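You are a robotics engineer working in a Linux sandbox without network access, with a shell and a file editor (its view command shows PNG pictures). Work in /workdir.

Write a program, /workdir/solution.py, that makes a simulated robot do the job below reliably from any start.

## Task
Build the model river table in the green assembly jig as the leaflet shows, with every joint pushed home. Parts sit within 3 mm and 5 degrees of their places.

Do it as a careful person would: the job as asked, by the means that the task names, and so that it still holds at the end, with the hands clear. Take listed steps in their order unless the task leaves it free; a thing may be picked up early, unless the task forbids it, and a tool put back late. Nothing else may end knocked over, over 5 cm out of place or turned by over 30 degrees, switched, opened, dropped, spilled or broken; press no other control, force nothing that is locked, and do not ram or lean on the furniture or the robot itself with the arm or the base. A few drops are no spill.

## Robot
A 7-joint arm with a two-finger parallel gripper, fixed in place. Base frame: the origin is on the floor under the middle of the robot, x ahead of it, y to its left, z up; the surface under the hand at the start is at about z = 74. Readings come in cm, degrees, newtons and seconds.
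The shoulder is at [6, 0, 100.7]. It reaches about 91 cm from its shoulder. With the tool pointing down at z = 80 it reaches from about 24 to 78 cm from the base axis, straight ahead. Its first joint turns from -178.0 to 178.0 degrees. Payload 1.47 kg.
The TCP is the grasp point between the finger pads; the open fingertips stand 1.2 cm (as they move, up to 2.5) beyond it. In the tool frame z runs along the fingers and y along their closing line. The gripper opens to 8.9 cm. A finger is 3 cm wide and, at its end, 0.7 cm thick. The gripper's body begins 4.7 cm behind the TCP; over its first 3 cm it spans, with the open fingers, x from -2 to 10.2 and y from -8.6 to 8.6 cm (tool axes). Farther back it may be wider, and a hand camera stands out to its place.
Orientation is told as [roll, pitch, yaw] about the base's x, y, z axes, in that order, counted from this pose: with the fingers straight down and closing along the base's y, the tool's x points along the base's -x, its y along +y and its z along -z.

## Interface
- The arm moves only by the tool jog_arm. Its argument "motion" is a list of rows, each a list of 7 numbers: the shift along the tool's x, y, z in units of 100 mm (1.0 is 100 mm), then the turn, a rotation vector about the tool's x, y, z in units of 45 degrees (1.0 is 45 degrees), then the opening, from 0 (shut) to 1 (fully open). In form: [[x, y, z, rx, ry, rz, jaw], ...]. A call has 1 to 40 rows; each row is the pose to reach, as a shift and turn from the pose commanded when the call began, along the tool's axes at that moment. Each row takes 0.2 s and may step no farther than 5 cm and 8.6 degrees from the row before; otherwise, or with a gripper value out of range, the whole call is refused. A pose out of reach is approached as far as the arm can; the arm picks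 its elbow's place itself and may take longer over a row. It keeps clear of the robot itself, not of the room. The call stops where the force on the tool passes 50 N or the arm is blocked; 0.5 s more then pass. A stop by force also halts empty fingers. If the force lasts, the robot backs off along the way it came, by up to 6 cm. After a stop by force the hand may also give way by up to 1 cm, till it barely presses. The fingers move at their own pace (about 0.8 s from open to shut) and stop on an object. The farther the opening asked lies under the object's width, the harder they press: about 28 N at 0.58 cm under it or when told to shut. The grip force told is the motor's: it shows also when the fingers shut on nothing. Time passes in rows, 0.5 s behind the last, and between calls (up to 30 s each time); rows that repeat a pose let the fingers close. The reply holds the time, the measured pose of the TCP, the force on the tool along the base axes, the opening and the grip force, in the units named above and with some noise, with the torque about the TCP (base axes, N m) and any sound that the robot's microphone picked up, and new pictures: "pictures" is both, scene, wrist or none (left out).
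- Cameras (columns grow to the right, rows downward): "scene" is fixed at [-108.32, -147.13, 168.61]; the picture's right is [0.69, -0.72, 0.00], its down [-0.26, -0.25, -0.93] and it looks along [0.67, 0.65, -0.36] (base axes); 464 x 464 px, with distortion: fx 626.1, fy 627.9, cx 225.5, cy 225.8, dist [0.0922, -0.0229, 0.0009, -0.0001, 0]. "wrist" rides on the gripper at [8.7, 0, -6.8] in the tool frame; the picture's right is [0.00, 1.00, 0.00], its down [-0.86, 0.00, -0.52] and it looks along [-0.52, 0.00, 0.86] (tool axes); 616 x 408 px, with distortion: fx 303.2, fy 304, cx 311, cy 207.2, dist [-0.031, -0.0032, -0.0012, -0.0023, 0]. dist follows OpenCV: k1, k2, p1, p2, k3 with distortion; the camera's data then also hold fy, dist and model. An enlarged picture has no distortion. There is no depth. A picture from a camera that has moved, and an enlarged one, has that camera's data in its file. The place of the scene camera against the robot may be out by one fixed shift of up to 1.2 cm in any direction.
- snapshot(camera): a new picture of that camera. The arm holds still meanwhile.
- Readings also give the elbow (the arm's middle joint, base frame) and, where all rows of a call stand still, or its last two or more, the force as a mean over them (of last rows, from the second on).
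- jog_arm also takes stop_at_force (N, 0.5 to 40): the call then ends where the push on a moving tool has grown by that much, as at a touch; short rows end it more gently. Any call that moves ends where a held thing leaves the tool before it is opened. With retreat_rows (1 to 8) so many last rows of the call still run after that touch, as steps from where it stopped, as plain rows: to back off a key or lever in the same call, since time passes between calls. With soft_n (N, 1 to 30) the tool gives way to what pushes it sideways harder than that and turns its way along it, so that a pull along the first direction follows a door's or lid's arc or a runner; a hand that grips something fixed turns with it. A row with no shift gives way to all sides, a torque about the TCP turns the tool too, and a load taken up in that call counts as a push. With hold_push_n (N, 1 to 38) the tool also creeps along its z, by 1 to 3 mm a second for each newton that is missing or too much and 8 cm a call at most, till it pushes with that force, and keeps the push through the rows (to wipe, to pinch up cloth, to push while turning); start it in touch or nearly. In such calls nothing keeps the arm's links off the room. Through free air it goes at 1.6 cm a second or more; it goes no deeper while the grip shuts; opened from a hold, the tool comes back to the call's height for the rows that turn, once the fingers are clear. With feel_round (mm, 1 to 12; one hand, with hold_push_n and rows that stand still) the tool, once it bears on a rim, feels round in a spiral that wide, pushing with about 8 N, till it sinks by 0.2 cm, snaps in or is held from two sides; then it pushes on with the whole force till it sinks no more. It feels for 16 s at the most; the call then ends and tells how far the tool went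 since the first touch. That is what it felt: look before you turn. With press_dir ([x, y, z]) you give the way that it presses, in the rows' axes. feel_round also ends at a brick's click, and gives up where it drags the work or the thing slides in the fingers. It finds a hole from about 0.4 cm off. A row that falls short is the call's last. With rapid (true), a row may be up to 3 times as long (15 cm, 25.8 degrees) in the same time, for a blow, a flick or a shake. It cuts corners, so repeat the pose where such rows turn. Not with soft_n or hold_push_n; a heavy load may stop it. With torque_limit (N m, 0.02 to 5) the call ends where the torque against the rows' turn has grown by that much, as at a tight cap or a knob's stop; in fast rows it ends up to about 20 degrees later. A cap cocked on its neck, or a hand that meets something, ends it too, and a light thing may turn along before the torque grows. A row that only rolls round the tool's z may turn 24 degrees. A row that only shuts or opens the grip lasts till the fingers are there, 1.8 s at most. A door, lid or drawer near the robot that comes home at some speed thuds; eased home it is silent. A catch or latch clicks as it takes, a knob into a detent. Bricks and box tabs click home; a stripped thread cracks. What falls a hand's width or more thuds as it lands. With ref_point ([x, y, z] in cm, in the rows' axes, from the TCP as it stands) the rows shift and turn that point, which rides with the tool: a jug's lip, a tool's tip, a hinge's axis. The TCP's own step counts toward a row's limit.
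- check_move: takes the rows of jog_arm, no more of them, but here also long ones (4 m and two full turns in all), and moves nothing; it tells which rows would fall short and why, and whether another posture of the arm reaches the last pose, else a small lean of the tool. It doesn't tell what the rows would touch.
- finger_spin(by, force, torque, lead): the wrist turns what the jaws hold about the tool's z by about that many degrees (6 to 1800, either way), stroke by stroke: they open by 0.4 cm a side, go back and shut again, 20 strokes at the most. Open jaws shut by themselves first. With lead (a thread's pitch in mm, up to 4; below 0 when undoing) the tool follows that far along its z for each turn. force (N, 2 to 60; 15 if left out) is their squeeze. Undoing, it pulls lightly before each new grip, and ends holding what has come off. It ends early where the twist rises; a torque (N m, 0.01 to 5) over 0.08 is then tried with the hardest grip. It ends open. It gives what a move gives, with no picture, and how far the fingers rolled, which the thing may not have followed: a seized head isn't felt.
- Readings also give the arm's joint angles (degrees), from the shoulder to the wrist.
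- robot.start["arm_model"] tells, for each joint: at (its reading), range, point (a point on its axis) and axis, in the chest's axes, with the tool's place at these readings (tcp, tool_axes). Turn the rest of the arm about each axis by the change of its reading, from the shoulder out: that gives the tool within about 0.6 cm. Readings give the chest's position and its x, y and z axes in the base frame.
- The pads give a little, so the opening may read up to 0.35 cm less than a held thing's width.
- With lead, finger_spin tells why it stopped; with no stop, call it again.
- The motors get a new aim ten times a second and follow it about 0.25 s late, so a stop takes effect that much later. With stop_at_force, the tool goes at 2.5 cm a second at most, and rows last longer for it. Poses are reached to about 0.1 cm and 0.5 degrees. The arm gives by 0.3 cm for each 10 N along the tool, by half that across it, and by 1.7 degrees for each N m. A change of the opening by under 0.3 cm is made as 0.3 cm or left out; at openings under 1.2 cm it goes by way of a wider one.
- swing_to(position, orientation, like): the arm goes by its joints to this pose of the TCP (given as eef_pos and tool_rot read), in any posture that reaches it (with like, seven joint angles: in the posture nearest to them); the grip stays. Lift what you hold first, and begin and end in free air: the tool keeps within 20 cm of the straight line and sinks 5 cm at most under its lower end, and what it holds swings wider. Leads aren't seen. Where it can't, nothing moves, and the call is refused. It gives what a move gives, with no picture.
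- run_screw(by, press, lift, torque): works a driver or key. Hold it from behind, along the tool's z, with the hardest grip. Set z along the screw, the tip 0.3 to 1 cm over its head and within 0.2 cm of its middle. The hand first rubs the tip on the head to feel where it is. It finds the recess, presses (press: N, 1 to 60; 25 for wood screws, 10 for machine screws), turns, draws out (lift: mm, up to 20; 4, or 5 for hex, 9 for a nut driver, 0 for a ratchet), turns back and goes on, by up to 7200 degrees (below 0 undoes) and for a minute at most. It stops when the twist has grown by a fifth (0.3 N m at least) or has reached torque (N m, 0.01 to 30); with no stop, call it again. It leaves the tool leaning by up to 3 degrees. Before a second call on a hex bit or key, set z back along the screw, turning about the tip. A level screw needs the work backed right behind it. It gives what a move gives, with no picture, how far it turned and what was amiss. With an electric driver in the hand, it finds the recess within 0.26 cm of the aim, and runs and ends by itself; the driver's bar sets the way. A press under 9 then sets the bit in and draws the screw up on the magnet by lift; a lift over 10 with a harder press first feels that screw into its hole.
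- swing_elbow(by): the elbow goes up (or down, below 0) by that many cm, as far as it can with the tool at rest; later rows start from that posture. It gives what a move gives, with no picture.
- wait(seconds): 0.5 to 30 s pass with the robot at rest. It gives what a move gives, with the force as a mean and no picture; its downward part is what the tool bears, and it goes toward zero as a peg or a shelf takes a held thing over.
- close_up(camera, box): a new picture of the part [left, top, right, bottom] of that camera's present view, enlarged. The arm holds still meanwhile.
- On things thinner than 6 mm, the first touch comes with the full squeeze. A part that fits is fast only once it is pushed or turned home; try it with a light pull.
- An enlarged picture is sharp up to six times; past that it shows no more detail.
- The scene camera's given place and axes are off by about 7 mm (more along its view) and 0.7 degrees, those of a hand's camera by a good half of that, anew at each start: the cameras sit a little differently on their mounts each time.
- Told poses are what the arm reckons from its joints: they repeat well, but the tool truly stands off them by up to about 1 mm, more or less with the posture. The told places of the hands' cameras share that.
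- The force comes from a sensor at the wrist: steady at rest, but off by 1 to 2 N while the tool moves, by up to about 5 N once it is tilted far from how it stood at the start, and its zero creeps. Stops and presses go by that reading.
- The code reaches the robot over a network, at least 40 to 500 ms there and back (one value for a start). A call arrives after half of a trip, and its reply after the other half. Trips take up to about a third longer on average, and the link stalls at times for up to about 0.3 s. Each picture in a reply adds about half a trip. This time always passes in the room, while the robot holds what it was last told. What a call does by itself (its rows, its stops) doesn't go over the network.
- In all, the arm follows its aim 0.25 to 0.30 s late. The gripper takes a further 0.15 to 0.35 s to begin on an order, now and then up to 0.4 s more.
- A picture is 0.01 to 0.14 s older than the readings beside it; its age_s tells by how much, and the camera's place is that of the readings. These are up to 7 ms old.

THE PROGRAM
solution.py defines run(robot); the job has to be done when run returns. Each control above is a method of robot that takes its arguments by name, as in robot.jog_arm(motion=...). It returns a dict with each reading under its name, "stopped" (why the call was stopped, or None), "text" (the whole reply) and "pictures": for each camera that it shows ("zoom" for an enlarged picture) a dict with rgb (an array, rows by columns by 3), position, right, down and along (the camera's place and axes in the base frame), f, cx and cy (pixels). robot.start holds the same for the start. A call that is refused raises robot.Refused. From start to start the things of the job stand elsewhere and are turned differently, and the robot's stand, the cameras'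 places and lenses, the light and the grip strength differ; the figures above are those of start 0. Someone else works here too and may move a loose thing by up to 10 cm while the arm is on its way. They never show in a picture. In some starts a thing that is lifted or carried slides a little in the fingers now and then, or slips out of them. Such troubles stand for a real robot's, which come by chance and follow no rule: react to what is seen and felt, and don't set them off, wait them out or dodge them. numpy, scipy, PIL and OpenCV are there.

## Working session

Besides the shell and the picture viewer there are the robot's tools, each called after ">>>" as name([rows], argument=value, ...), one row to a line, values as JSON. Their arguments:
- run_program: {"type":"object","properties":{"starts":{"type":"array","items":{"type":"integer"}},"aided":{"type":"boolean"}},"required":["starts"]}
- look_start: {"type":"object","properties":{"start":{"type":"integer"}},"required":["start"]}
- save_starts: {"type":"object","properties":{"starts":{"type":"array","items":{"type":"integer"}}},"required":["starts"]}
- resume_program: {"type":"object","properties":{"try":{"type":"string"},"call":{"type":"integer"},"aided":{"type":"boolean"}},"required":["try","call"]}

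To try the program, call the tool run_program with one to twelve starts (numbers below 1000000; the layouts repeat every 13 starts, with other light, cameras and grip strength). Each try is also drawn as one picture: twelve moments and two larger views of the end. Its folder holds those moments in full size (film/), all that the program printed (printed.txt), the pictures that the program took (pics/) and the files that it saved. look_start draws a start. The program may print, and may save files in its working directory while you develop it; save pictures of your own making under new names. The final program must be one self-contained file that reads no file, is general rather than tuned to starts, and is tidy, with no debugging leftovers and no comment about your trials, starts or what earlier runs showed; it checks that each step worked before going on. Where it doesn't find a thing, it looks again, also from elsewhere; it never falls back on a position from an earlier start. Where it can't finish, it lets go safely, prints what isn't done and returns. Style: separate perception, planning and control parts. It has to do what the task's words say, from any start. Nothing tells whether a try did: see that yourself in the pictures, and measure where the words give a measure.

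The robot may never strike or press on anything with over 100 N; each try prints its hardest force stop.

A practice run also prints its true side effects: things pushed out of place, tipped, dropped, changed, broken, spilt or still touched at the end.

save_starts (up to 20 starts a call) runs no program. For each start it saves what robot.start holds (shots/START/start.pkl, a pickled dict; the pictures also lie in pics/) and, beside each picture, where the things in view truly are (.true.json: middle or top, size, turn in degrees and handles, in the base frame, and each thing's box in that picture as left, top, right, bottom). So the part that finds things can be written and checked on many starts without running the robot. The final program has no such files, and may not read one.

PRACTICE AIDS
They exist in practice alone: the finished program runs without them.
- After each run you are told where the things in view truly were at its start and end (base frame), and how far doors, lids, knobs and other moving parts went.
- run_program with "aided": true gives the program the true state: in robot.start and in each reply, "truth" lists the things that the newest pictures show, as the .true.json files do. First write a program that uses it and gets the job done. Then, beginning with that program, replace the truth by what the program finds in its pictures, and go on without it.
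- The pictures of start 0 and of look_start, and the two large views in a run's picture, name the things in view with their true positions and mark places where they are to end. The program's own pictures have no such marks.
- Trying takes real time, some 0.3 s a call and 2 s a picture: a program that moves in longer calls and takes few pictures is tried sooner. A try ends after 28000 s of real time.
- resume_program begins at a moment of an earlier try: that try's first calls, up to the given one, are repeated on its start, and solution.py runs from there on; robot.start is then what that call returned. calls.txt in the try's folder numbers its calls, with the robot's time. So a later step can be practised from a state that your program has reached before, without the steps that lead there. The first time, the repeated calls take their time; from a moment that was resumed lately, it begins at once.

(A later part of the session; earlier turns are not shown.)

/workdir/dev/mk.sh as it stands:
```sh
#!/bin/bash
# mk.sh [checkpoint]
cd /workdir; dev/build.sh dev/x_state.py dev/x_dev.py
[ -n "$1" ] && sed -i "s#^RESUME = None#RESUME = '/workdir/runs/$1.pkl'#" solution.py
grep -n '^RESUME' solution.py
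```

```bash
cd /workdir && cat src/75_scout.py src/80_job.py src/90_run.py dev/x_dev.py; dev/mk.sh
```

```text
class Scout:
    """Takes the camera to where it can see things, and keeps the world's record of them true."""
    ON_THE_BENCH = {FOOT: 2, RAIL: 1, STRETCHER: 1, BEARER: 2, WALNUT: 2, RIVER: 1, HOLDER: 1}
    SAFE_HEIGHT = BENCH + 39

    def __init__(self, hand):
        self.hand, self.arm, self.eye, self.planner, self.world = hand, hand.arm, hand.eye, hand.planner, hand.world

    def overviews(self, azimuths, radius=55):
        """Pictures from high above the bench, in those of these directions from the shoulder that the arm can take."""
        arm = self.arm
        for azimuth in azimuths:
            point = carry(shift(*arm.kinematics.shoulder[:2], BENCH) @ turn(z=azimuth), (radius, -10, 0))
            goal = view_pose(point, 51, azimuth - 90, 15)
            if self.visit(goal) if arm.aim[2, 3] < self.SAFE_HEIGHT - 0.5 else arm.swing(goal):
                yield self.eye.look()

    def sweep(self, radius, offsets):
        return list(self.overviews(self.arm.kinematics.polar(self.world.jig.pose)[1] + np.array(offsets), radius))

    def find_jig(self):
        start = self.arm.kinematics.polar(self.arm.aim)[1]
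        for shot in self.overviews(start + np.array([0, 25, -25, 50, -50, 75, -75, 100, -100])):
            if found := identify(PlanView([shot], self.eye.tint, shot.eye, 45), {JIG: 1}, [], calibrated=False):
                return found[0]
        raise Trouble("the jig is nowhere to be seen")

    def survey(self):
        """Finds the jig, the leaflet and the parts, and measures how the camera sits on the hand."""
        arm, world, eye = self.arm, self.world, self.eye
        arm.set_opening(FULL_GAP)
        self.hand.line(shift(z=max(0, self.SAFE_HEIGHT - arm.aim[2, 3])) @ arm.aim, 3.0)
        jig = world.jig = self.find_jig()
        plan = PlanView(self.sweep(55, range(-54, 73, 18)), eye.tint, jig.middle, 72)
        jig.pose = (identify(plan, {JIG: 1}, [], calibrated=False) or [jig])[0].pose
        jig.pose = max(jig.pose, jig.pose @ turn(z=180), key=lambda pose: pose[:2, 1] @ jig.middle[:2])
        self.take_stock(plan, calibrated=False)
        self.calibrate()
        for shot in plan.shots:
            shot.pose = shot.told @ eye.mount_error
        self.take_stock(plan, calibrated=True)
        for radius in (53, 42):
            if self.missing():
                plan.shots += self.sweep(radius, range(-81, 100, 18))
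                self.take_stock(plan, calibrated=True)
        if self.missing():
            raise Trouble("not found: " + ", ".join(kind.name for kind in self.missing()))
        world.clutter = find_clutter(plan, world.things)
        world.set_bounds()

    def missing(self):
        counts = {kind: count - len(self.world.loose(kind)) for kind, count in self.ON_THE_BENCH.items()}
        return {kind: count for kind, count in counts.items() if count}

    def take_stock(self, plan, calibrated):
        """Lists afresh what the pictures show round the jig."""
        world = self.world
        world.things = [world.jig] + find_leaflet(plan, world.jig.pose)
        while found := identify(plan, self.missing(), world.things, calibrated):
            world.things += found
        for holder in world.loose(HOLDER):
            world.things += holder_contents(plan.shots, holder, self.eye.tint)

    def calibrate(self):
        """Looks at the jig's four screws from all round, with the jig now to the left and now to the right."""
        jig, eye, views = self.world.jig, self.eye, []
        azimuth, screws = self.arm.kinematics.polar(jig.pose)[1], carry(jig.pose, JIG_SCREWS)
        for turned, distance in ((0, 24), (27, 28), (-14, 22)):
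            for yaw, pitch, ahead, aside in ((45, 0, 0, 10), (45, 15, -4, -10), (135, 22, 0, -10), (135, -10, 3, 10),
                                             (225, 22, -4, 10), (225, -10, 3, -10), (315, 0, 3, -10), (315, 15, 0, 10)):
                point = jig.pose[:3, 3] + carry(turn(z=azimuth + yaw + turned), (ahead, aside, 0))
                if self.visit(view_pose(point, distance, azimuth + yaw + turned, pitch)):
                    wide = eye.look()
                    shots = [(eye.enlarge(wide, wide.project(screws[screw])[0], 6), screw) for screw in np.nonzero(wide.sees(screws))[0]]
                    crosses = [(shot, screw, screw_cross(shot, screws[screw], eye.tint)) for shot, screw in shots]
                    views.append([cross for cross in crosses if cross[2] is not None])
            if sum(map(len, views)) >= 20:
                mount_error, pose, misses = calibrate(views, jig.pose)
                log("calibration", [len(view) for view in views], twist_of(mount_error), twist_of(pose), np.percentile(misses, [50, 80, 100]))
                if (misses < 0.04).sum() >= 19:
                    eye.mount_error, jig.pose, jig.seat = mount_error, pose, pose
                    return
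        raise Trouble("the camera could not be measured against the jig")

    def visit(self, pose):
        """Goes to a view pose, if there is room there and a way to it, and spreads the fingers so that they hide little."""
        arm, obstacles = self.arm, self.world.obstacles()
        if (pose is None or min(self.planner.room(pose, gap, obstacles) for gap in (arm.opening, FULL_GAP)) < 0.5
                or not self.planner.route(arm.aim, pose, arm.opening, obstacles)):
            return False
        self.hand.travel(pose)
        arm.set_opening(FULL_GAP)
        return True

    def sight(self, thing, grip):
        """Measures a loose part closely, from above the grip that is meant for it."""
        goal, others = thing.pose @ grip.tool, self.world.others(thing)
        poses = [self.planner.raised(backed(goal, back), goal[2, 3] + height) for back, height in ((4, 8), (8, 12), (12, 17))]
        if not (any(self.visit(raised[0]) for raised in poses if raised) or any(map(self.visit, self.planner.best_views(thing, 3)))):
            raise Trouble(f"there is no view of the {thing.kind.name}")
        shots = self.eye.photograph([thing], others)
        fit = fit_loose(thing, shots, others)
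        keep("sight", thing, self.world, shots, fit)
        log("sight", thing.kind.name, twist_of(invert(thing.pose) @ fit.pose), fit.support, fit.weakest)
        if not fit.sound:
            thing.lost = True
            raise Trouble(f"the {thing.kind.name} is not where it was")
        thing.pose = fit.pose

    def photograph(self, things, poses):
        return [shot for pose in poses if self.visit(pose) for shot in self.eye.photograph(things, self.world.others())]

    def inspect(self, things):
        """Measures fitted parts, a single one from two sides, several from four; in doubt it looks again."""
        world = self.world
        corners = np.concatenate([thing.boxes.corners() for thing in things])
        middle, size = (corners.min(0) + corners.max(0)) / 2, np.ptp(corners, axis=0).max()
        outer = carry(invert(world.jig.pose), middle)[0]
        views = (((-40, -25), (35, -30), (145, -30), (220, -25)) if len(things) > 1 else ((225, -5), (140, -15)) if outer > 3
                 else ((-45, -5), (40, -15)) if outer < -3 else ((-55, -5), (235, -15)))
        shots = self.photograph(things, [self.planner.viewpoint(middle, 15 + 0.4 * size, pitch, heading(world.jig.pose[:3, 0]) + facing)
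                                         for facing, pitch in views])
        if world.lean or (world.fitted(WALNUT) and not world.fitted(RIVER)):
            self.measure_lean(shots)
        fits = []
        for thing in things:
            fit, seen = fit_in_place(thing, shots, world.others(thing)), shots
            if not shows_home(fit, thing) or fit.spread[:3].max() > 0.06:
                log("doubt", thing.kind.name, twist_of(invert(thing.seat) @ fit.pose), fit.support, fit.weakest, fit.seen, fit.spread)
                seen = shots + self.photograph([thing], self.planner.best_views(thing, 2))
                fit = fit_in_place(thing, seen, world.others(thing))
            keep("inspect", thing, world, seen, fit)
            log("inspect", thing.kind.name, twist_of(invert(world.jig.pose) @ fit.pose @ invert(thing.seat) @ world.jig.pose @ shift(*(thing.step.seat @ shift(*thing.kind.shape.centre))[:3, 3])) - np.r_[(thing.step.seat @ shift(*thing.kind.shape.centre))[:3, 3], 0, 0, 0], fit.support, fit.weakest, fit.seen, fit.spread[:3].max())
            fits.append(fit)
        return fits

    def measure_lean(self, shots):
        """Finds from the bearers how far the trestle has tipped."""
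        world, bearers, trials = self.world, self.world.fitted(BEARER), []
        for lean in (0, -2, 2, -4, 4):
            world.set_lean(lean)
            fits = [refit(bearer, shots, world.others(bearer), IN_PLACE, 0.4) for bearer in bearers]
            trials.append((sum(fit.support * fit.weakest for fit in fits), fits))
        fits = max(trials, key=lambda trial: trial[0])[1]
        rises = [np.sign(fit.pose[:3, 0] @ world.jig.pose[:3, 1]) * fit.pose[:3, 0] @ world.jig.pose[:3, 2] for fit in fits if fit.sound]
        world.set_lean(np.degrees(np.mean(rises)) if rises and len(world.fitted(WALNUT)) == 1 else 0.0)
        log("lean", world.lean, np.degrees(rises), np.array([trial[0] for trial in trials]))
        for bearer, fit in zip(bearers, fits):
            bearer.pose = fit.pose if fit.sound else bearer.pose

    def search(self, thing):
        """Looks for a lost thing round where it was last, then over the whole bench."""
        world = self.world
        self.look_round(thing.middle)
        for radius in (55, 42):
            if not thing.lost:
                return
            shots = self.sweep(radius, range(-81, 100, 18))
            space = SpaceView(shots, self.eye.tint, thing.kind.material, world.others(thing), self.planner.worth_searching, world.jig.middle, 72, 0.7)
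            for _ in range(3):
                places = space.places(thing.kind.shape)
                if thing.lost and places and places[0][0] > 0.35:
                    point = carry(places[0][1], thing.kind.shape.centre)
                    log("overview", radius, places[0][0], point)
                    space.clear(point, 6)
                    self.look_round(point)
        if thing.lost:
            raise Trouble(f"the {thing.kind.name} is nowhere to be seen")

    def look_round(self, point):
        """Looks at a place from all sides, for whatever is lost."""
        point = np.r_[point[:2], BENCH + 2]
        azimuth = self.arm.kinematics.polar(shift(*point))[1]
        views = ((60, 0), (110, 22), (170, -5), (240, 5), (290, -5), (360, -10))
        shots = [self.eye.look() for turned, pitch in views if self.visit(self.planner.viewpoint(point, 35, pitch, azimuth + turned))]
        self.check_loose(shots, point)
        for thing in sorted(self.world.things, key=lambda thing: thing.kind is not HOLDER):
            if thing.lost:
                self.recognise(thing, shots, point)

    def recognise(self, thing, shots, point):
        """If the pictures seem to show a lost thing near the point, it is measured from close by."""
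        world, others = self.world, self.world.others(thing)
        places = SpaceView(shots, self.eye.tint, thing.kind.material, others, self.planner.worth_searching, point, 25, 0.4).places(thing.kind.shape)
        fits = fit_anyhow(thing, places, shots, others)
        keep("search", thing, world, shots, fits[0] if fits else Fit(thing.pose))
        log("search", thing.kind.name, len(shots), [round(place[0], 2) for place in places[:1]], np.array([fit.support for fit in fits[:8]]))
        if not fits or fits[0].support < 0.4:
            return
        found = Thing(thing.kind, fits[0].pose)
        world.things.append(found)
        try:
            shots = self.photograph([found], self.planner.best_views(found, 3))
        finally:
            world.things.remove(found)
        fit = best_first([fit_loose(Thing(thing.kind, fit.pose), shots, others) for fit in fits[:6]])[0]
        keep("found", thing, world, shots, fit)
        log("found", twist_of(fit.pose @ shift(*thing.kind.shape.centre)), fit.pose[2, :3], fit.support, fit.weakest)
        if fit.sound:
            world.put(thing, fit.pose)

    def check_loose(self, shots, point):
        """Loose things near the point may have been knocked: those that the pictures don't show are lost."""
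        for thing in self.world.others():
            if thing.seat is None and thing.kind is not LEAFLET and thing.boxes.gap_to(Boxes.spanning([[point, point]]), 18) < 18:
                fit = fit_loose(thing, shots, self.world.others(thing))
                log("loose", thing.kind.name, fit.support, fit.weakest, fit.seen, difference(fit.pose, thing.pose)[0])
                thing.lost = is_missing(fit)
                thing.pose = fit.pose if fit.sound else thing.pose


# ======================================================================================
# The job
# ======================================================================================

class Job:
    """Works through the leaflet; after a setback it looks again and goes on from what it finds."""
    SETBACKS = 10               # at one step
    MOVES = 8                   # of one part from place to place on the bench

    def __init__(self, robot):
        self.world = World()
        arm = Arm(robot)
        self.planner = Planner(arm.kinematics, self.world)
        self.hand = Hand(arm, Eye(arm), self.planner)
        self.scout = Scout(self.hand)
        self.review_due = False     # all fitted parts have to be looked over before the work goes on

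    def build(self):
        """Tells whether the table was finished."""
        setbacks = collections.Counter()
        while max(setbacks.values(), default=0) < self.SETBACKS:
            try:
                if not self.advance():
                    return True
                checkpoint(self)
            except Exception as error:
                setbacks[len(self.world.open_steps())] += 1
                print(f"Setback: {error}.")
                isinstance(error, Trouble) or log(traceback.format_exc()[-1500:])
                checkpoint(self)
        return False

    def wind_up(self):
        """Sets down whatever is still held, and takes the hand clear of the bench."""
        hand = self.hand
        for action in (self.put_away, hand.set_down_here, hand.park):
            try:
                if hand.held or action == hand.park:
                    action()
            except Exception as error:
                print(f"Setback: {error}.")

    def advance(self):
        """Does the next thing that is due; tells whether there was one."""
        world, steps = self.world, self.world.open_steps()
        lost = [thing for thing in world.things if thing.lost]
        if world.area is None:
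            self.scout.survey()
        elif self.hand.held:
            self.put_away()
        elif lost:
            self.scout.search(lost[0])
        elif steps and (seated := world.find_seated()):
            thing, thing.step, thing.seat = seated
            self.review_due = True
        elif self.review_due and world.fitted():
            self.secure(world.fitted())
            self.review_due = False
        elif not steps:
            return False
        elif thing := self.planner.hemmed_in():
            self.relocate(thing)
        else:
            self.fit(steps[0])
        return True

    def fit(self, step):
        """Fits a part for the step, or else moves what has to be moved before it can."""
        world, planner = self.world, self.planner
        parts = sorted(world.loose(step.kind), key=lambda thing: planner.kinematics.polar(thing.pose)[0])
        for thing in parts:
            if choice := planner.choose_grip(thing, step):
                log("==== step", self.world.steps.index(step), step.kind.name, "t", self.hand.arm.reading["time_s"])
                self.scout.sight(thing, choice[0])
                if choice := planner.choose_grip(thing, step):
                    grip, opening, seat = choice
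                    self.hand.take(thing, grip, opening)
                    self.review_due = True
                    self.hand.insert(step, seat)
                    self.secure([thing] + (world.fitted(BEARER) if step.kind is WALNUT else []))
                    self.review_due = step.kind in (WEDGE, BEARER, RIVER) and (step.kind is WEDGE or not world.loose(step.kind))
                    return
        for thing in parts:
            if planner.choose_clasp(thing):
                return self.relocate(thing)
        for thing in parts:
            if neighbour := planner.in_the_way(thing):
                return self.relocate(neighbour, away_from=[thing])
        parts[0].lost = True
        raise Trouble(f"the hand can't get at the {step.kind.name}")

    def relocate(self, thing, away_from=()):
        log("==== relocate", thing.kind.name, "t", self.hand.arm.reading["time_s"])
        thing.moves += 1
        self.scout.sight(thing, self.planner.choose_clasp(thing)[0])
        clasp = self.planner.choose_clasp(thing)
        if clasp is None or thing.moves > self.MOVES:
            raise Trouble(f"the {thing.kind.name} can't be brought to where it can be taken")
        log("clasp", clasp[0].cost, clasp[1], (thing.pose @ clasp[0].tool)[:3, 2], clasp[0].tool[:3, 3])
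        self.hand.take(thing, *clasp)
        self.put_away(away_from)

    def put_away(self, away_from=()):
        """Sets the held part down where it can be taken for its step."""
        hand = self.hand
        spot = self.planner.choose_spot(hand.held, hand.hold, hand.width, away_from)
        log("spot", None if spot is None else twist_of(spot))
        hand.set_down(hand.origin if spot is None else spot)

    def secure(self, things):
        """Checks that fitted parts are home, presses those that stand proud, and gives up those that are out."""
        for thing, fit in zip(things, self.scout.inspect(things)):
            for presses_left in (2, 1, 0):
                if fit.sound:
                    thing.pose = fit.pose
                if not (fit.sound and presses_left and stands_proud(thing)):
                    break
                self.hand.press(thing)
                fit, = self.scout.inspect([thing])
            if is_missing(fit) or not is_home(thing):
                self.world.loosen(thing)
                thing.lost = not fit.sound
                raise Trouble(f"the {thing.kind.name} is not in its seat")


def run(robot):
    job = Job(robot)
    finished = job.build()
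    job.wind_up()
    if finished:
        print("The table is built, and every part was seen in its seat.")
    else:
        print("Not done:", ", ".join(f"fitting a {step.kind.name}" for step in job.world.open_steps()) or "the last check")
_N = [0, 0]
def log(*a):
    print(*[round(float(x), 2) if isinstance(x, (float, np.floating)) else x for x in a])
def keep(tag, thing, world, shots, fit):
    _N[0] += 1
    if tag == 'inspect' and shots is _LAST[0]: shots = _LAST[1]
    else: _LAST[:] = [shots, _N[0]]
    dump(dict(thing=thing, pose=fit.pose, world=world, shots=shots), f'k{_N[0]:03d}_{tag}_{thing.kind.name.replace(" ", "")}.pkl', world)
    print(f'[k{_N[0]}]', end=' ')
_LAST = [None, 0]
_CALLS = [0]
class Counting:
    def __init__(self, robot): self._r = robot
    def __getattr__(self, n):
        v = getattr(self._r, n)
        if n in ('jog_arm', 'swing_to', 'close_up', 'snapshot', 'check_move', 'wait'):
            def f(**k):
                r = v(**k)
                _CALLS[0] += 1
                return r
            return f
        return v
def checkpoint(job):
    dump(job, f'c{_CALLS[0]:04d}.pkl', job.world, job.hand.arm.robot)
    print(f'[c{_CALLS[0]}]')
RESUME = None
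_run, _Job = run, Job
def run(robot):
    global Job
    robot = Counting(robot)
    if RESUME:
        job = undump(RESUME, robot); job.hand.arm.reading = robot.start; _CALLS[0] = int(RESUME[-8:-4])
        def Job(robot):
            global Job
            Job = _Job
            return job
    _Job.SETBACKS = 4
    _run(robot)
    print('cpu', round(time.process_time()))
2377 solution.py
2364:RESUME = None
```

>>> run_program(starts=[17,23])

```text
start 17: the program ran to its end; ended at 2385 s after 1687 calls; force stops 0; side effects: none; picture: runs/030_start17/film.png
truly, at the start (base frame, cm): table foot middle [56.3, 17.3, 75.3], turned -58.0 degrees; table leg middle [66.7, 26.0, 80.5], turned -43.0 degrees; tusk wedge middle [74.2, 19.0, 77.4], turned -43.0 degrees; top bearer middle [60.3, 40.5, 75.6], turned -126.0 degrees; walnut top half middle [30.3, 55.2, 74.8], turned 46.0 degrees; table foot middle [62.9, 10.7, 75.3], turned -17.0 degrees; table leg middle [70.3, 22.6, 80.5], turned -43.0 degrees; tusk wedge middle [77.4, 16.0, 77.4], turned -43.0 degrees; top bearer middle [82.7, 4.8, 75.6], turned -174.0 degrees; walnut top half middle [27.2, 81.4, 74.8], turned -128.0 degrees; foot rail middle [35.4, 28.0, 75.0], turned -47.0 degrees; slotted stretcher middle [31.9, 25.3, 75.1], turned -44.0 degrees; resin river middle [21.7, 60.3, 74.8], turned 43.0 degrees
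truly, at the end (base frame, cm): table foot middle [54.5, 31.4, 76.2], turned 135.0 degrees; table leg middle [54.5, 31.4, 81.9], turned -45.0 degrees; tusk wedge middle [55.3, 30.6, 81.8], turned 135.0 degrees; top bearer middle [54.5, 31.5, 87.6], turned -45.0 degrees; walnut top half middle [50.9, 41.2, 88.4], turned -45.0 degrees; table foot middle [41.1, 45.0, 76.2], turned 135.0 degrees; table leg middle [41.2, 45.0, 81.9], turned 135.0 degrees; tusk wedge middle [40.3, 45.8, 82.3], turned -45.0 degrees; top bearer middle [41.1, 44.9, 87.6], turned -45.0 degrees; walnut top half middle [44.8, 35.1, 88.4], turned 135.0 degrees; foot rail middle [47.8, 38.2, 76.4], turned -45.0 degrees; slotted stretcher middle [47.8, 38.2, 81.6], turned -45.0 degrees; resin river middle [47.9, 38.1, 88.4], turned 135.0 degrees
lf [ 0.06 -0.   -0.04  0.53  0.09 -0.08] 0.57 0.42 529.5 0.01
[k140] inspect bearer [ 0.01  0.03 -0.01 -0.58  0.88  0.4 ] 0.72 0.49 104.8 0.01
[k141] inspect bearer [ 0.03  0.08 -0.01 -0.29 -0.73  0.02] 0.67 0.37 113.0 0.01
[c1503]
==== step 12 river t 2089.6
[k142] sight river [ 0.09  0.01 -0.02  0.   -0.01  0.15] 0.88 0.77
at grip river 0.0 5.86 True [ 0.03  0.01 -0.03 -0.1   0.11  0.18] 0.89 0.58 [ 0.05  0.02 -0.07  0.28  0.51  0.15]
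shut 4.28 4.26 27.7 [-0.5, 0.4, -0.6]
[k143] hold [-0.05  0.03 -0.01 -0.13  0.04  0.09] 0.83 0.71
[k144] hold [-0.04 -0.    0.   -0.08  0.01  0.01] 0.84 0.67
hover (0, 0) [ 0.04  0.03 -0.02  0.2  -0.1  -0.17]
down -0.08 [-0.01 -0.   -0.08  0.3  -0.08 -0.17] [-0.6, 1.0, -2.7]
[k145] inspect river [ 0.17  0.04 -0.06 -0.84  0.09 -0.59] 0.89 0.69 122.5 0.02
[c1562]
[k146] inspect foot [ 0.03 -0.05  0.    0.12  0.07 -0.32] 0.84 0.73 72.8 0.03
[k147] inspect foot [-0.02  0.05  0.   -0.01 -0.26 -0.07] 0.78 0.65 73.6 0.03
[k148] inspect foot rail [-0.   -0.01  0.01  0.93  0.06 -0.35] 0.66 0.42 70.0 0.02
doubt leg [ 0.02 -0.01  0.01 -0.06 -0.26 -0.21] 0.97 0.89 8.2 [0.06 0.08 0.15 1.17 1.04 1.07]
[k149] inspect leg [ 0.01 -0.03  0.02  0.51  0.09 -0.21] 0.76 0.57 100.8 0.02
doubt leg [-0.11 -0.03  0.02 -0.13  0.17 -0.08] 0.87 0.76 7.4 [0.07 0.09 0.15 1.2  1.13 1.12]
[k150] inspect leg [-0.01  0.08  0.01  0.36  0.12  0.08] 0.84 0.72 105.6 0.02
[k151] inspect stretcher [ 0.06  0.02  0.03 -0.   -0.06 -0.52] 0.94 0.77 40.4 0.02
doubt wedge [ 0.06 -0.   -0.42 -0.37 -0.13 -0.7 ] 0.0 0.0 0.0 [0.15 0.15 0.15 1.5  1.5  1.5 ]
[k152] inspect wedge [-0.11  0.02 -0.4   0.85 -0.04 -0.78] 0.85 0.76 23.3 0.03
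doubt wedge [ 0.08  0.09  0.02  0.24  0.87 -1.34] 0.0 0.0 0.0 [0.15 0.15 0.15 1.5  1.5  1.5 ]
[k153] inspect wedge [ 0.18  0.1   0.02  1.06  1.77 -0.65] 0.87 0.76 24.5 0.03
doubt bearer [-0.02 -0.06 -0.03 -1.53 -0.53  0.42] 0.68 0.42 33.6 [0.01 0.06 0.02 0.91 0.2  0.57]
[k154] inspect bearer [-0.02  0.04 -0.02 -0.51  1.81  0.35] 0.62 0.44 78.2 0.03
doubt bearer [-0.04  0.07 -0.02  0.77 -0.55 -0.4 ] 0.57 0.45 66.0 [0.01 0.06 0.02 0.84 0.2  0.58]
[k155] inspect bearer [ 0.01  0.06 -0.06 -0.06  0.29  0.08] 0.67 0.47 74.0 0.02
[k156] inspect walnut half [ 0.02  0.04 -0.02 -0.5   0.02 -0.01] 0.81 0.66 259.0 0.01
[k157] inspect walnut half [ 0.    0.06 -0.04  0.16  0.06 -0.13] 0.74 0.47 329.25 0.01
[k158] inspect river [ 0.11  0.01 -0.04  0.13  0.02 -0.42] 0.83 0.69 222.75 0.01
[c1683]
The table is built, and every part was seen in its seat.
cpu 327

start 23: the program ran to its end; ended at 2077 s after 1257 calls; force stops 0; side effects: none; picture: runs/030_start23/film.png
truly, at the start (base frame, cm): table foot middle [51.4, 16.3, 75.3], turned 153.0 degrees; table leg middle [63.0, 17.6, 80.5], turned -45.0 degrees; tusk wedge middle [70.4, 10.4, 77.4], turned -45.0 degrees; top bearer middle [83.8, 3.5, 75.6], turned 120.0 degrees; walnut top half middle [28.5, 44.7, 74.8], turned 47.0 degrees; table foot middle [59.4, -3.3, 75.3], turned -27.0 degrees; table leg middle [66.6, 14.1, 80.5], turned -45.0 degrees; tusk wedge middle [73.5, 7.3, 77.4], turned -45.0 degrees; top bearer middle [86.4, 24.6, 75.6], turned 47.0 degrees; walnut top half middle [12.3, 65.4, 74.8], turned -133.0 degrees; foot rail middle [35.5, 26.3, 75.0], turned -45.0 degrees; slotted stretcher middle [37.3, 13.9, 75.1], turned -57.0 degrees; resin river middle [26.0, 59.4, 74.8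], turned 38.0 degrees
truly, at the end (base frame, cm): table foot middle [51.0, 27.9, 76.2], turned -45.0 degrees; table leg middle [51.1, 28.0, 81.9], turned -45.0 degrees; tusk wedge middle [51.8, 27.1, 82.3], turned 135.0 degrees; top bearer middle [51.0, 27.9, 87.6], turned -45.0 degrees; walnut top half middle [47.3, 37.7, 88.4], turned -45.0 degrees; table foot middle [37.6, 41.4, 76.2], turned 135.0 degrees; table leg middle [37.6, 41.4, 81.9], turned 135.0 degrees; tusk wedge middle [36.8, 42.3, 82.2], turned -45.0 degrees; top bearer middle [37.6, 41.4, 87.6], turned 136.0 degrees; walnut top half middle [41.3, 31.6, 88.4], turned 135.0 degrees; foot rail middle [44.3, 34.7, 76.4], turned -45.0 degrees; slotted stretcher middle [44.3, 34.7, 81.6], turned -45.0 degrees; resin river middle [44.4, 34.6, 88.4], turned 135.0 degrees
hover (0, 0) [ 0.   -0.01 -0.04  0.21 -0.01  0.24]
down -0.03 [-0.02 -0.01  0.02  0.11 -0.12  0.24] [-0.3, 0.1, -1.5]
lean 0.0 [ 0.11 -0.17] [0.59 0.45 0.49 0.05 0.04]
[k101] inspect walnut half [ 0.09 -0.01 -0.05  0.68  0.02  0.04] 0.58 0.4 540.0 0.01
[k102] inspect bearer [ 0.03  0.07 -0.03  0.14  0.69  0.42] 0.66 0.45 137.2 0.01
[k103] inspect bearer [ 0.04  0.04 -0.05 -0.2  -0.76  0.55] 0.61 0.38 108.8 0.01
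[c1106]
==== step 12 river t 1800.1
[k104] sight river [ 0.14  0.01 -0.11  0.01  0.04  0.03] 0.85 0.71
at grip river 0.0 5.86 True [-0.07 -0.01 -0.07  0.11  0.07  0.16] 0.91 0.77 [ 0.09 -0.   -0.07  0.25  0.61  0.19]
shut 4.28 4.26 27.0 [-0.6, -0.8, -0.7]
[k105] hold [-0.04 -0.01  0.   -0.09  0.04 -0.01] 0.89 0.72
[k106] hold [-0.04  0.01  0.   -0.04  0.07 -0.09] 0.93 0.87
hover (0, 0) [ 0.01 -0.02  0.06  0.04  0.15  0.19]
down 0.06 [-0.   -0.04  0.06  0.04  0.15  0.19] [-0.5, -0.3, -2.7]
[k107] inspect river [ 0.11  0.05 -0.07 -0.68  0.06 -0.25] 0.93 0.67 135.25 0.02
[c1164]
[k108] inspect foot [ 0.02  0.04 -0.01 -0.25  0.01  0.13] 0.72 0.54 107.4 0.01
[k109] inspect foot [-0.02  0.05 -0.01 -0.17 -0.13  0.09] 0.72 0.53 119.6 0.01
[k110] inspect foot rail [-0.    0.05 -0.01  1.51 -0.08  0.09] 0.73 0.49 103.4 0.01
doubt leg [ 0.07 -0.06  0.   -0.08 -0.04  0.49] 0.91 0.75 23.2 [0.04 0.05 0.07 0.82 0.7  0.28]
[k111] inspect leg [ 0.04  0.09  0.    0.03 -0.21  0.18] 0.75 0.51 128.0 0.02
doubt leg [-0.09  0.    0.01 -0.07  0.01  0.33] 0.79 0.47 23.2 [0.04 0.05 0.07 0.89 0.74 0.32]
[k112] inspect leg [ 0.07  0.06 -0.02  0.32  0.5   0.38] 0.72 0.52 116.2 0.02
[k113] inspect stretcher [ 0.01  0.02  0.05  0.06 -0.06  0.17] 0.92 0.64 22.2 0.03
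doubt wedge [-0.04 -0.09  0.06 -1.75  1.97 -0.53] 0.0 0.0 0.0 [0.15 0.15 0.15 1.5  1.5  1.5 ]
[k114] inspect wedge [-0.17  0.1  -0.01  1.75 -2.31 -0.23] 0.78 0.5 21.7 0.03
doubt wedge [-0.03 -0.02 -0.01 -0.61  1.89  0.6 ] 0.0 0.0 0.0 [0.15 0.15 0.15 1.5  1.5  1.5 ]
[k115] inspect wedge [ 0.18  0.07 -0.12 -0.89  1.74  0.12] 0.88 0.79 23.2 0.02
[k116] inspect bearer [ 0.02  0.05 -0.04 -0.45  0.66  0.59] 0.58 0.44 69.6 0.02
[k117] inspect bearer [ 0.    0.05 -0.02  0.46 -0.78  0.92] 0.66 0.53 56.0 0.02
[k118] inspect walnut half [-0.06  0.02 -0.03 -0.41  0.07 -0.  ] 0.88 0.73 250.0 0.01
[k119] inspect walnut half [ 0.03  0.03 -0.05 -0.08 -0.04  0.11] 0.72 0.48 253.25 0.01
[k120] inspect river [ 0.08  0.06 -0.06  0.23  0.05 -0.25] 0.9 0.71 151.75 0.03
[c1255]
The table is built, and every part was seen in its seat.
cpu 244
```

```bash
cd /workdir && grep -n -i -E 'Setback|====|wedge|stopped|spread|pressed|trim' runs/030_start17/printed.txt | cut -c1-200 | head -120
```

```text
26:==== relocate bearer t 115.4
33:stopped: stopped in row 9: the held thing left the tool; the commanded pose is now the measured one 10.12 32.01 [-0.1, 0.4, 0.2] 0.0
34:Setback: the bearer slipped out of the fingers.
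40:==== relocate bearer t 260.8
48:stopped: stopped in row 12: the force on the tool changed by as much as was asked; the commanded pose now lies on the row's line, as far along as the tool got 0.41 0.17 [0.5, -0.1, 0.3] 1.6
50:==== relocate foot t 312.2
58:stopped: stopped in row 12: the force on the tool changed by as much as was asked; the commanded pose now lies on the row's line, as far along as the tool got 0.26 0.21 [0.2, -0.1, -0.3] 2.6
60:==== step 0 foot t 354.7
67:stopped: stopped in row 10: the force on the tool changed by as much as was asked; the commanded pose now lies on the row's line, as far along as the tool got 0.86 0.22 [-0.8, -0.8, 0.2] 2.6
72:stopped: stopped in row 9: the force on the tool changed by as much as was asked; the commanded pose now lies on the row's line, as far along as the tool got 0.87 0.25 [-0.8, -1.1, 0.1] 2.6
77:stopped: stopped in row 10: the force on the tool changed by as much as was asked; the commanded pose now lies on the row's line, as far along as the tool got 0.9 0.26 [-0.7, -0.1, 0.1] 2.6
82:stopped: stopped in row 10: the force on the tool changed by as much as was asked; the commanded pose now lies on the row's line, as far along as the tool got 0.88 0.22 [-0.3, -0.7, -0.1] 2.6
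87:stopped: stopped in row 10: the force on the tool changed by as much as was asked; the commanded pose now lies on the row's line, as far along as the tool got 0.94 0.33 [-0.1, 0.0, 1.2] 2.6
92:stopped: stopped in row 13: the force on the tool changed by as much as was asked; the commanded pose now lies on the row's line, as far along as the tool got 0.28 0.19 [0.3, 0.2, 0.1] 2.6
96:==== step 1 foot t 474.9
103:stopped: stopped in row 10: the force on the tool changed by as much as was asked; the commanded pose now lies on the row's line, as far along as the tool got 0.86 0.1 [-0.3, -1.0, 0.3] 2.6
108:stopped: stopped in row 9: the force on the tool changed by as much as was asked; the commanded pose now lies on the row's line, as far along as the tool got 0.89 0.1 [-0.2, -0.7, 0.2] 2.6
113:stopped: stopped in row 10: the force on the tool changed by as much as was asked; the commanded pose now lies on the row's line, as far along as the tool got 0.88 0.1 [-0.6, -1.0, 0.2] 2.6
118:stopped: stopped in row 9: the force on the tool changed by as much as was asked; the commanded pose now lies on the row's line, as far along as the tool got 0.89 0.14 [0.1, -0.4, -0.3] 2.6
123:stopped: stopped in row 8: the force on the tool changed by as much as was asked; the commanded pose now lies on the row's line, as far along as the tool got 0.98 0.14 [0.0, -0.3, 0.6] 2.6
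128:stopped: stopped in row 13: the force on the tool changed by as much as was asked; the commanded pose now lies on the row's line, as far along as the tool got 0.28 0.11 [0.3, 0.0, 0.3] 2.6
132:==== step 2 foot rail t 589.4
139:stopped: stopped in row 23: the force on the tool changed by as much as was asked; the commanded pose now lies on the row's line, as far along as the tool got 0.31 0.25 [0.1, 0.2, 0.6] 1.6
143:==== step 3 leg t 650.9
147:stopped: stopped in row 4: the held thing left the tool; the commanded pose is now the measured one 0.05 0.08 [0.1, -0.1, -0.2] 4.08
148:Setback: the leg slipped out of the fingers.
152:loose wedge 0.75 0.64 59.7 0.13
153:loose wedge 0.67 0.52 70.7 0.14
157:==== step 3 leg t 759.7
165:spread [ 9.59 -0.02  1.34  0.42  0.35 90.  ] [-1.2, 2.0, 2.4]
168:==== step 4 leg t 818.2
173:stopped: stopped in row 5: the held thing left the tool; the commanded pose is now the measured one 11.02 44.32 [-0.4, 0.4, -0.2] 0.0
174:Setback: the leg slipped out of the fingers.
178:loose wedge 0.7 0.53 86.7 0.08
187:==== relocate leg t 967.1
194:stopped: stopped in row 7: the held thing left the tool; the commanded pose is now the measured one 2.97 49.35 [-0.3, 0.2, 0.1] 0.0
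195:Setback: the leg slipped out of the fingers.
199:loose wedge 0.7 0.53 63.9 0.02
203:==== relocate leg t 1090.2
211:stopped: stopped in row 12: the force on the tool changed by as much as was asked; the commanded pose now lies on the row's line, as far along as the tool got 0.34 0.23 [0.5, 0.4, 0.7] 5.6
213:==== step 4 leg t 1139.8
220:stopped: stopped in row 9: the force on the tool changed by as much as was asked; the commanded pose now lies on the row's line, as far along as the tool got 1.57 0.37 [-0.4, 0.8, 0.3] 5.6
225:stopped: stopped in row 9: the force on the tool changed by as much as was asked; the commanded pose now lies on the row's line, as far along as the tool got 1.56 0.38 [-0.6, 0.7, 0.4] 5.6
230:stopped: stopped in row 18: the force on the tool changed by as much as was asked; the commanded pose now lies on the row's line, as far along as the tool got 0.27 0.26 [-0.7, 0.5, 0.7] 5.6
232:spread [ -9.64   0.09   1.33   0.59  -0.2  -90.23] [1.0, -0.6, 2.8]
235:==== step 5 stretcher t 1227.7
242:stopped: stopped in row 16: the force on the tool changed by as much as was asked; the commanded pose now lies on the row's line, as far along as the tool got 0.32 0.25 [-0.7, 0.8, 0.7] 2.39
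244:spread [ -0.06   0.03   5.65  -0.46  -0.15 179.79] [0.4, 1.0, 1.9]
247:==== step 6 wedge t 1300.6
248:[k77] sight wedge [ 0.04 -0.03  0.   -0.22 -0.02 -0.27] 0.97 0.86
249:at grip wedge 0.0 2.3 True [-0.02 -0.03  0.03 -0.09  0.06 -0.04] 0.8 0.5 [0.02 0.04 0.02 0.78 0.04 0.28]
253:trim [0.02]
254:wedge over -0.08 0 [ 10.6   -0.12   8.27   5.41   0.2  179.61] [-0.6, 0.9, -0.2]
255:wedge down True [ 10.61  -0.08   5.29   5.41   0.2  179.61] [-0.6, 0.7, -0.1]
256:doubt wedge [-0.15  0.01 -0.39 -1.08  0.9  -0.58] 0.57 0.32 20.8 [0.06 0.06 0.04 1.53 1.63 1.53]
257:[k80] inspect wedge [ 0.09 -0.04 -0.44  0.66 -1.32 -0.55] 0.63 0.35 37.2 0.05
265:[k87] inspect wedge [ 0.01 -0.04 -0.45  0.59  0.25 -0.93] 0.67 0.35 32.9 0.02
267:==== step 7 wedge t 1418.1
268:[k88] sight wedge [ 0.05 -0.03 -0.   -0.35 -0.14  1.7 ] 0.9 0.79
269:at grip wedge 1.6 2.3 True [-0.06 -0.    0.01 -0.   -0.2  -0.08] 0.69 0.44 [-0.01 -0.07 -0.02 -0.78  0.09  0.13]
273:trim [0.01]
274:wedge over -0.08 0 [-10.57   0.07   8.24   0.04  -3.42  -0.48] [-0.9, 0.6, -0.4]
275:stopped: stopped in row 19: the force on the tool changed by as much as was asked; the commanded pose now lies on the row's line, as far along as the tool got 0.42 0.0 [-0.5, 0.8, -0.1] 0.68
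276:wedge down False [-10.55   0.11   5.68   0.04  -3.42  -0.48] [-1.1, 0.8, -0.4]
278:trim [0.02]
279:wedge over -0.04 0 [-10.59   0.07   8.3    0.04  -3.43  -0.48] [-0.6, 0.8, -0.2]
280:wedge down True [-10.57   0.07   5.29   0.04  -3.43  -0.48] [-0.4, 0.7, -0.1]
281:doubt wedge [ 0.02 -0.01  0.43 -0.06 -0.26 -0.54] 0.56 0.32 25.7 [0.03 0.04 0.03 0.89 0.93 1.06]
282:[k92] inspect wedge [-0.01  0.04  0.4   0.4  -0.28 -0.53] 0.71 0.35 48.2 0.03
283:pressed 0.4 -0.27 [-0.4, 0.8, -0.6]
284:[k93] inspect wedge [ 0.08 -0.01  0.07  0.34 -0.11 -0.5 ] 0.55 0.41 23.7 0.04
292:[k100] inspect wedge [-0.11 -0.04 -0.43  0.48  0.02 -0.48] 0.67 0.34 25.3 0.02
293:[k101] inspect wedge [ 0.05  0.06  0.07  0.9  -0.12 -0.64] 0.6 0.43 26.2 0.03
295:==== relocate bearer t 1591.4
303:stopped: stopped in row 12: the force on the tool changed by as much as was asked; the commanded pose now lies on the row's line, as far along as the tool got 0.23 0.26 [-0.2, 0.9, -0.6] 2.6
305:==== step 8 bearer t 1650.7
312:stopped: stopped in row 19: the force on the tool changed by as much as was asked; the commanded pose now lies on the row's line, as far along as the tool got 0.36 0.26 [-0.4, 1.2, 0.4] 2.6
315:spread [  9.59  -0.01  11.19   0.17  -0.13 -89.91] [-1.1, 1.0, 2.3]
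318:==== relocate bearer t 1713.1
327:==== step 9 bearer t 1754.7
334:stopped: stopped in row 19: the force on the tool changed by as much as was asked; the commanded pose now lies on the row's line, as far along as the tool got 0.26 0.12 [-1.2, 0.8, 0.1] 2.6
336:spread [ -9.53   0.03  11.16   0.02  -0.01 -89.95] [-0.9, 0.9, -0.6]
345:[k123] inspect wedge [-0.08 -0.01 -0.42  0.33  0.13 -0.72] 0.61 0.34 30.2 0.02
346:[k124] inspect wedge [ 0.11  0.08  0.03  0.32  0.87 -1.32] 0.72 0.4 23.7 0.04
350:==== step 10 walnut half t 1847.4
363:==== relocate walnut half t 1939.8
372:==== step 11 walnut half t 2003.2
385:==== step 12 river t 2089.6
403:doubt wedge [ 0.06 -0.   -0.42 -0.37 -0.13 -0.7 ] 0.0 0.0 0.0 [0.15 0.15 0.15 1.5  1.5  1.5 ]
404:[k152] inspect wedge [-0.11  0.02 -0.4   0.85 -0.04 -0.78] 0.85 0.76 23.3 0.03
405:doubt wedge [ 0.08  0.09  0.02  0.24  0.87 -1.34] 0.0 0.0 0.0 [0.15 0.15 0.15 1.5  1.5  1.5 ]
406:[k153] inspect wedge [ 0.18  0.1   0.02  1.06  1.77 -0.65] 0.87 0.76 24.5 0.03
```

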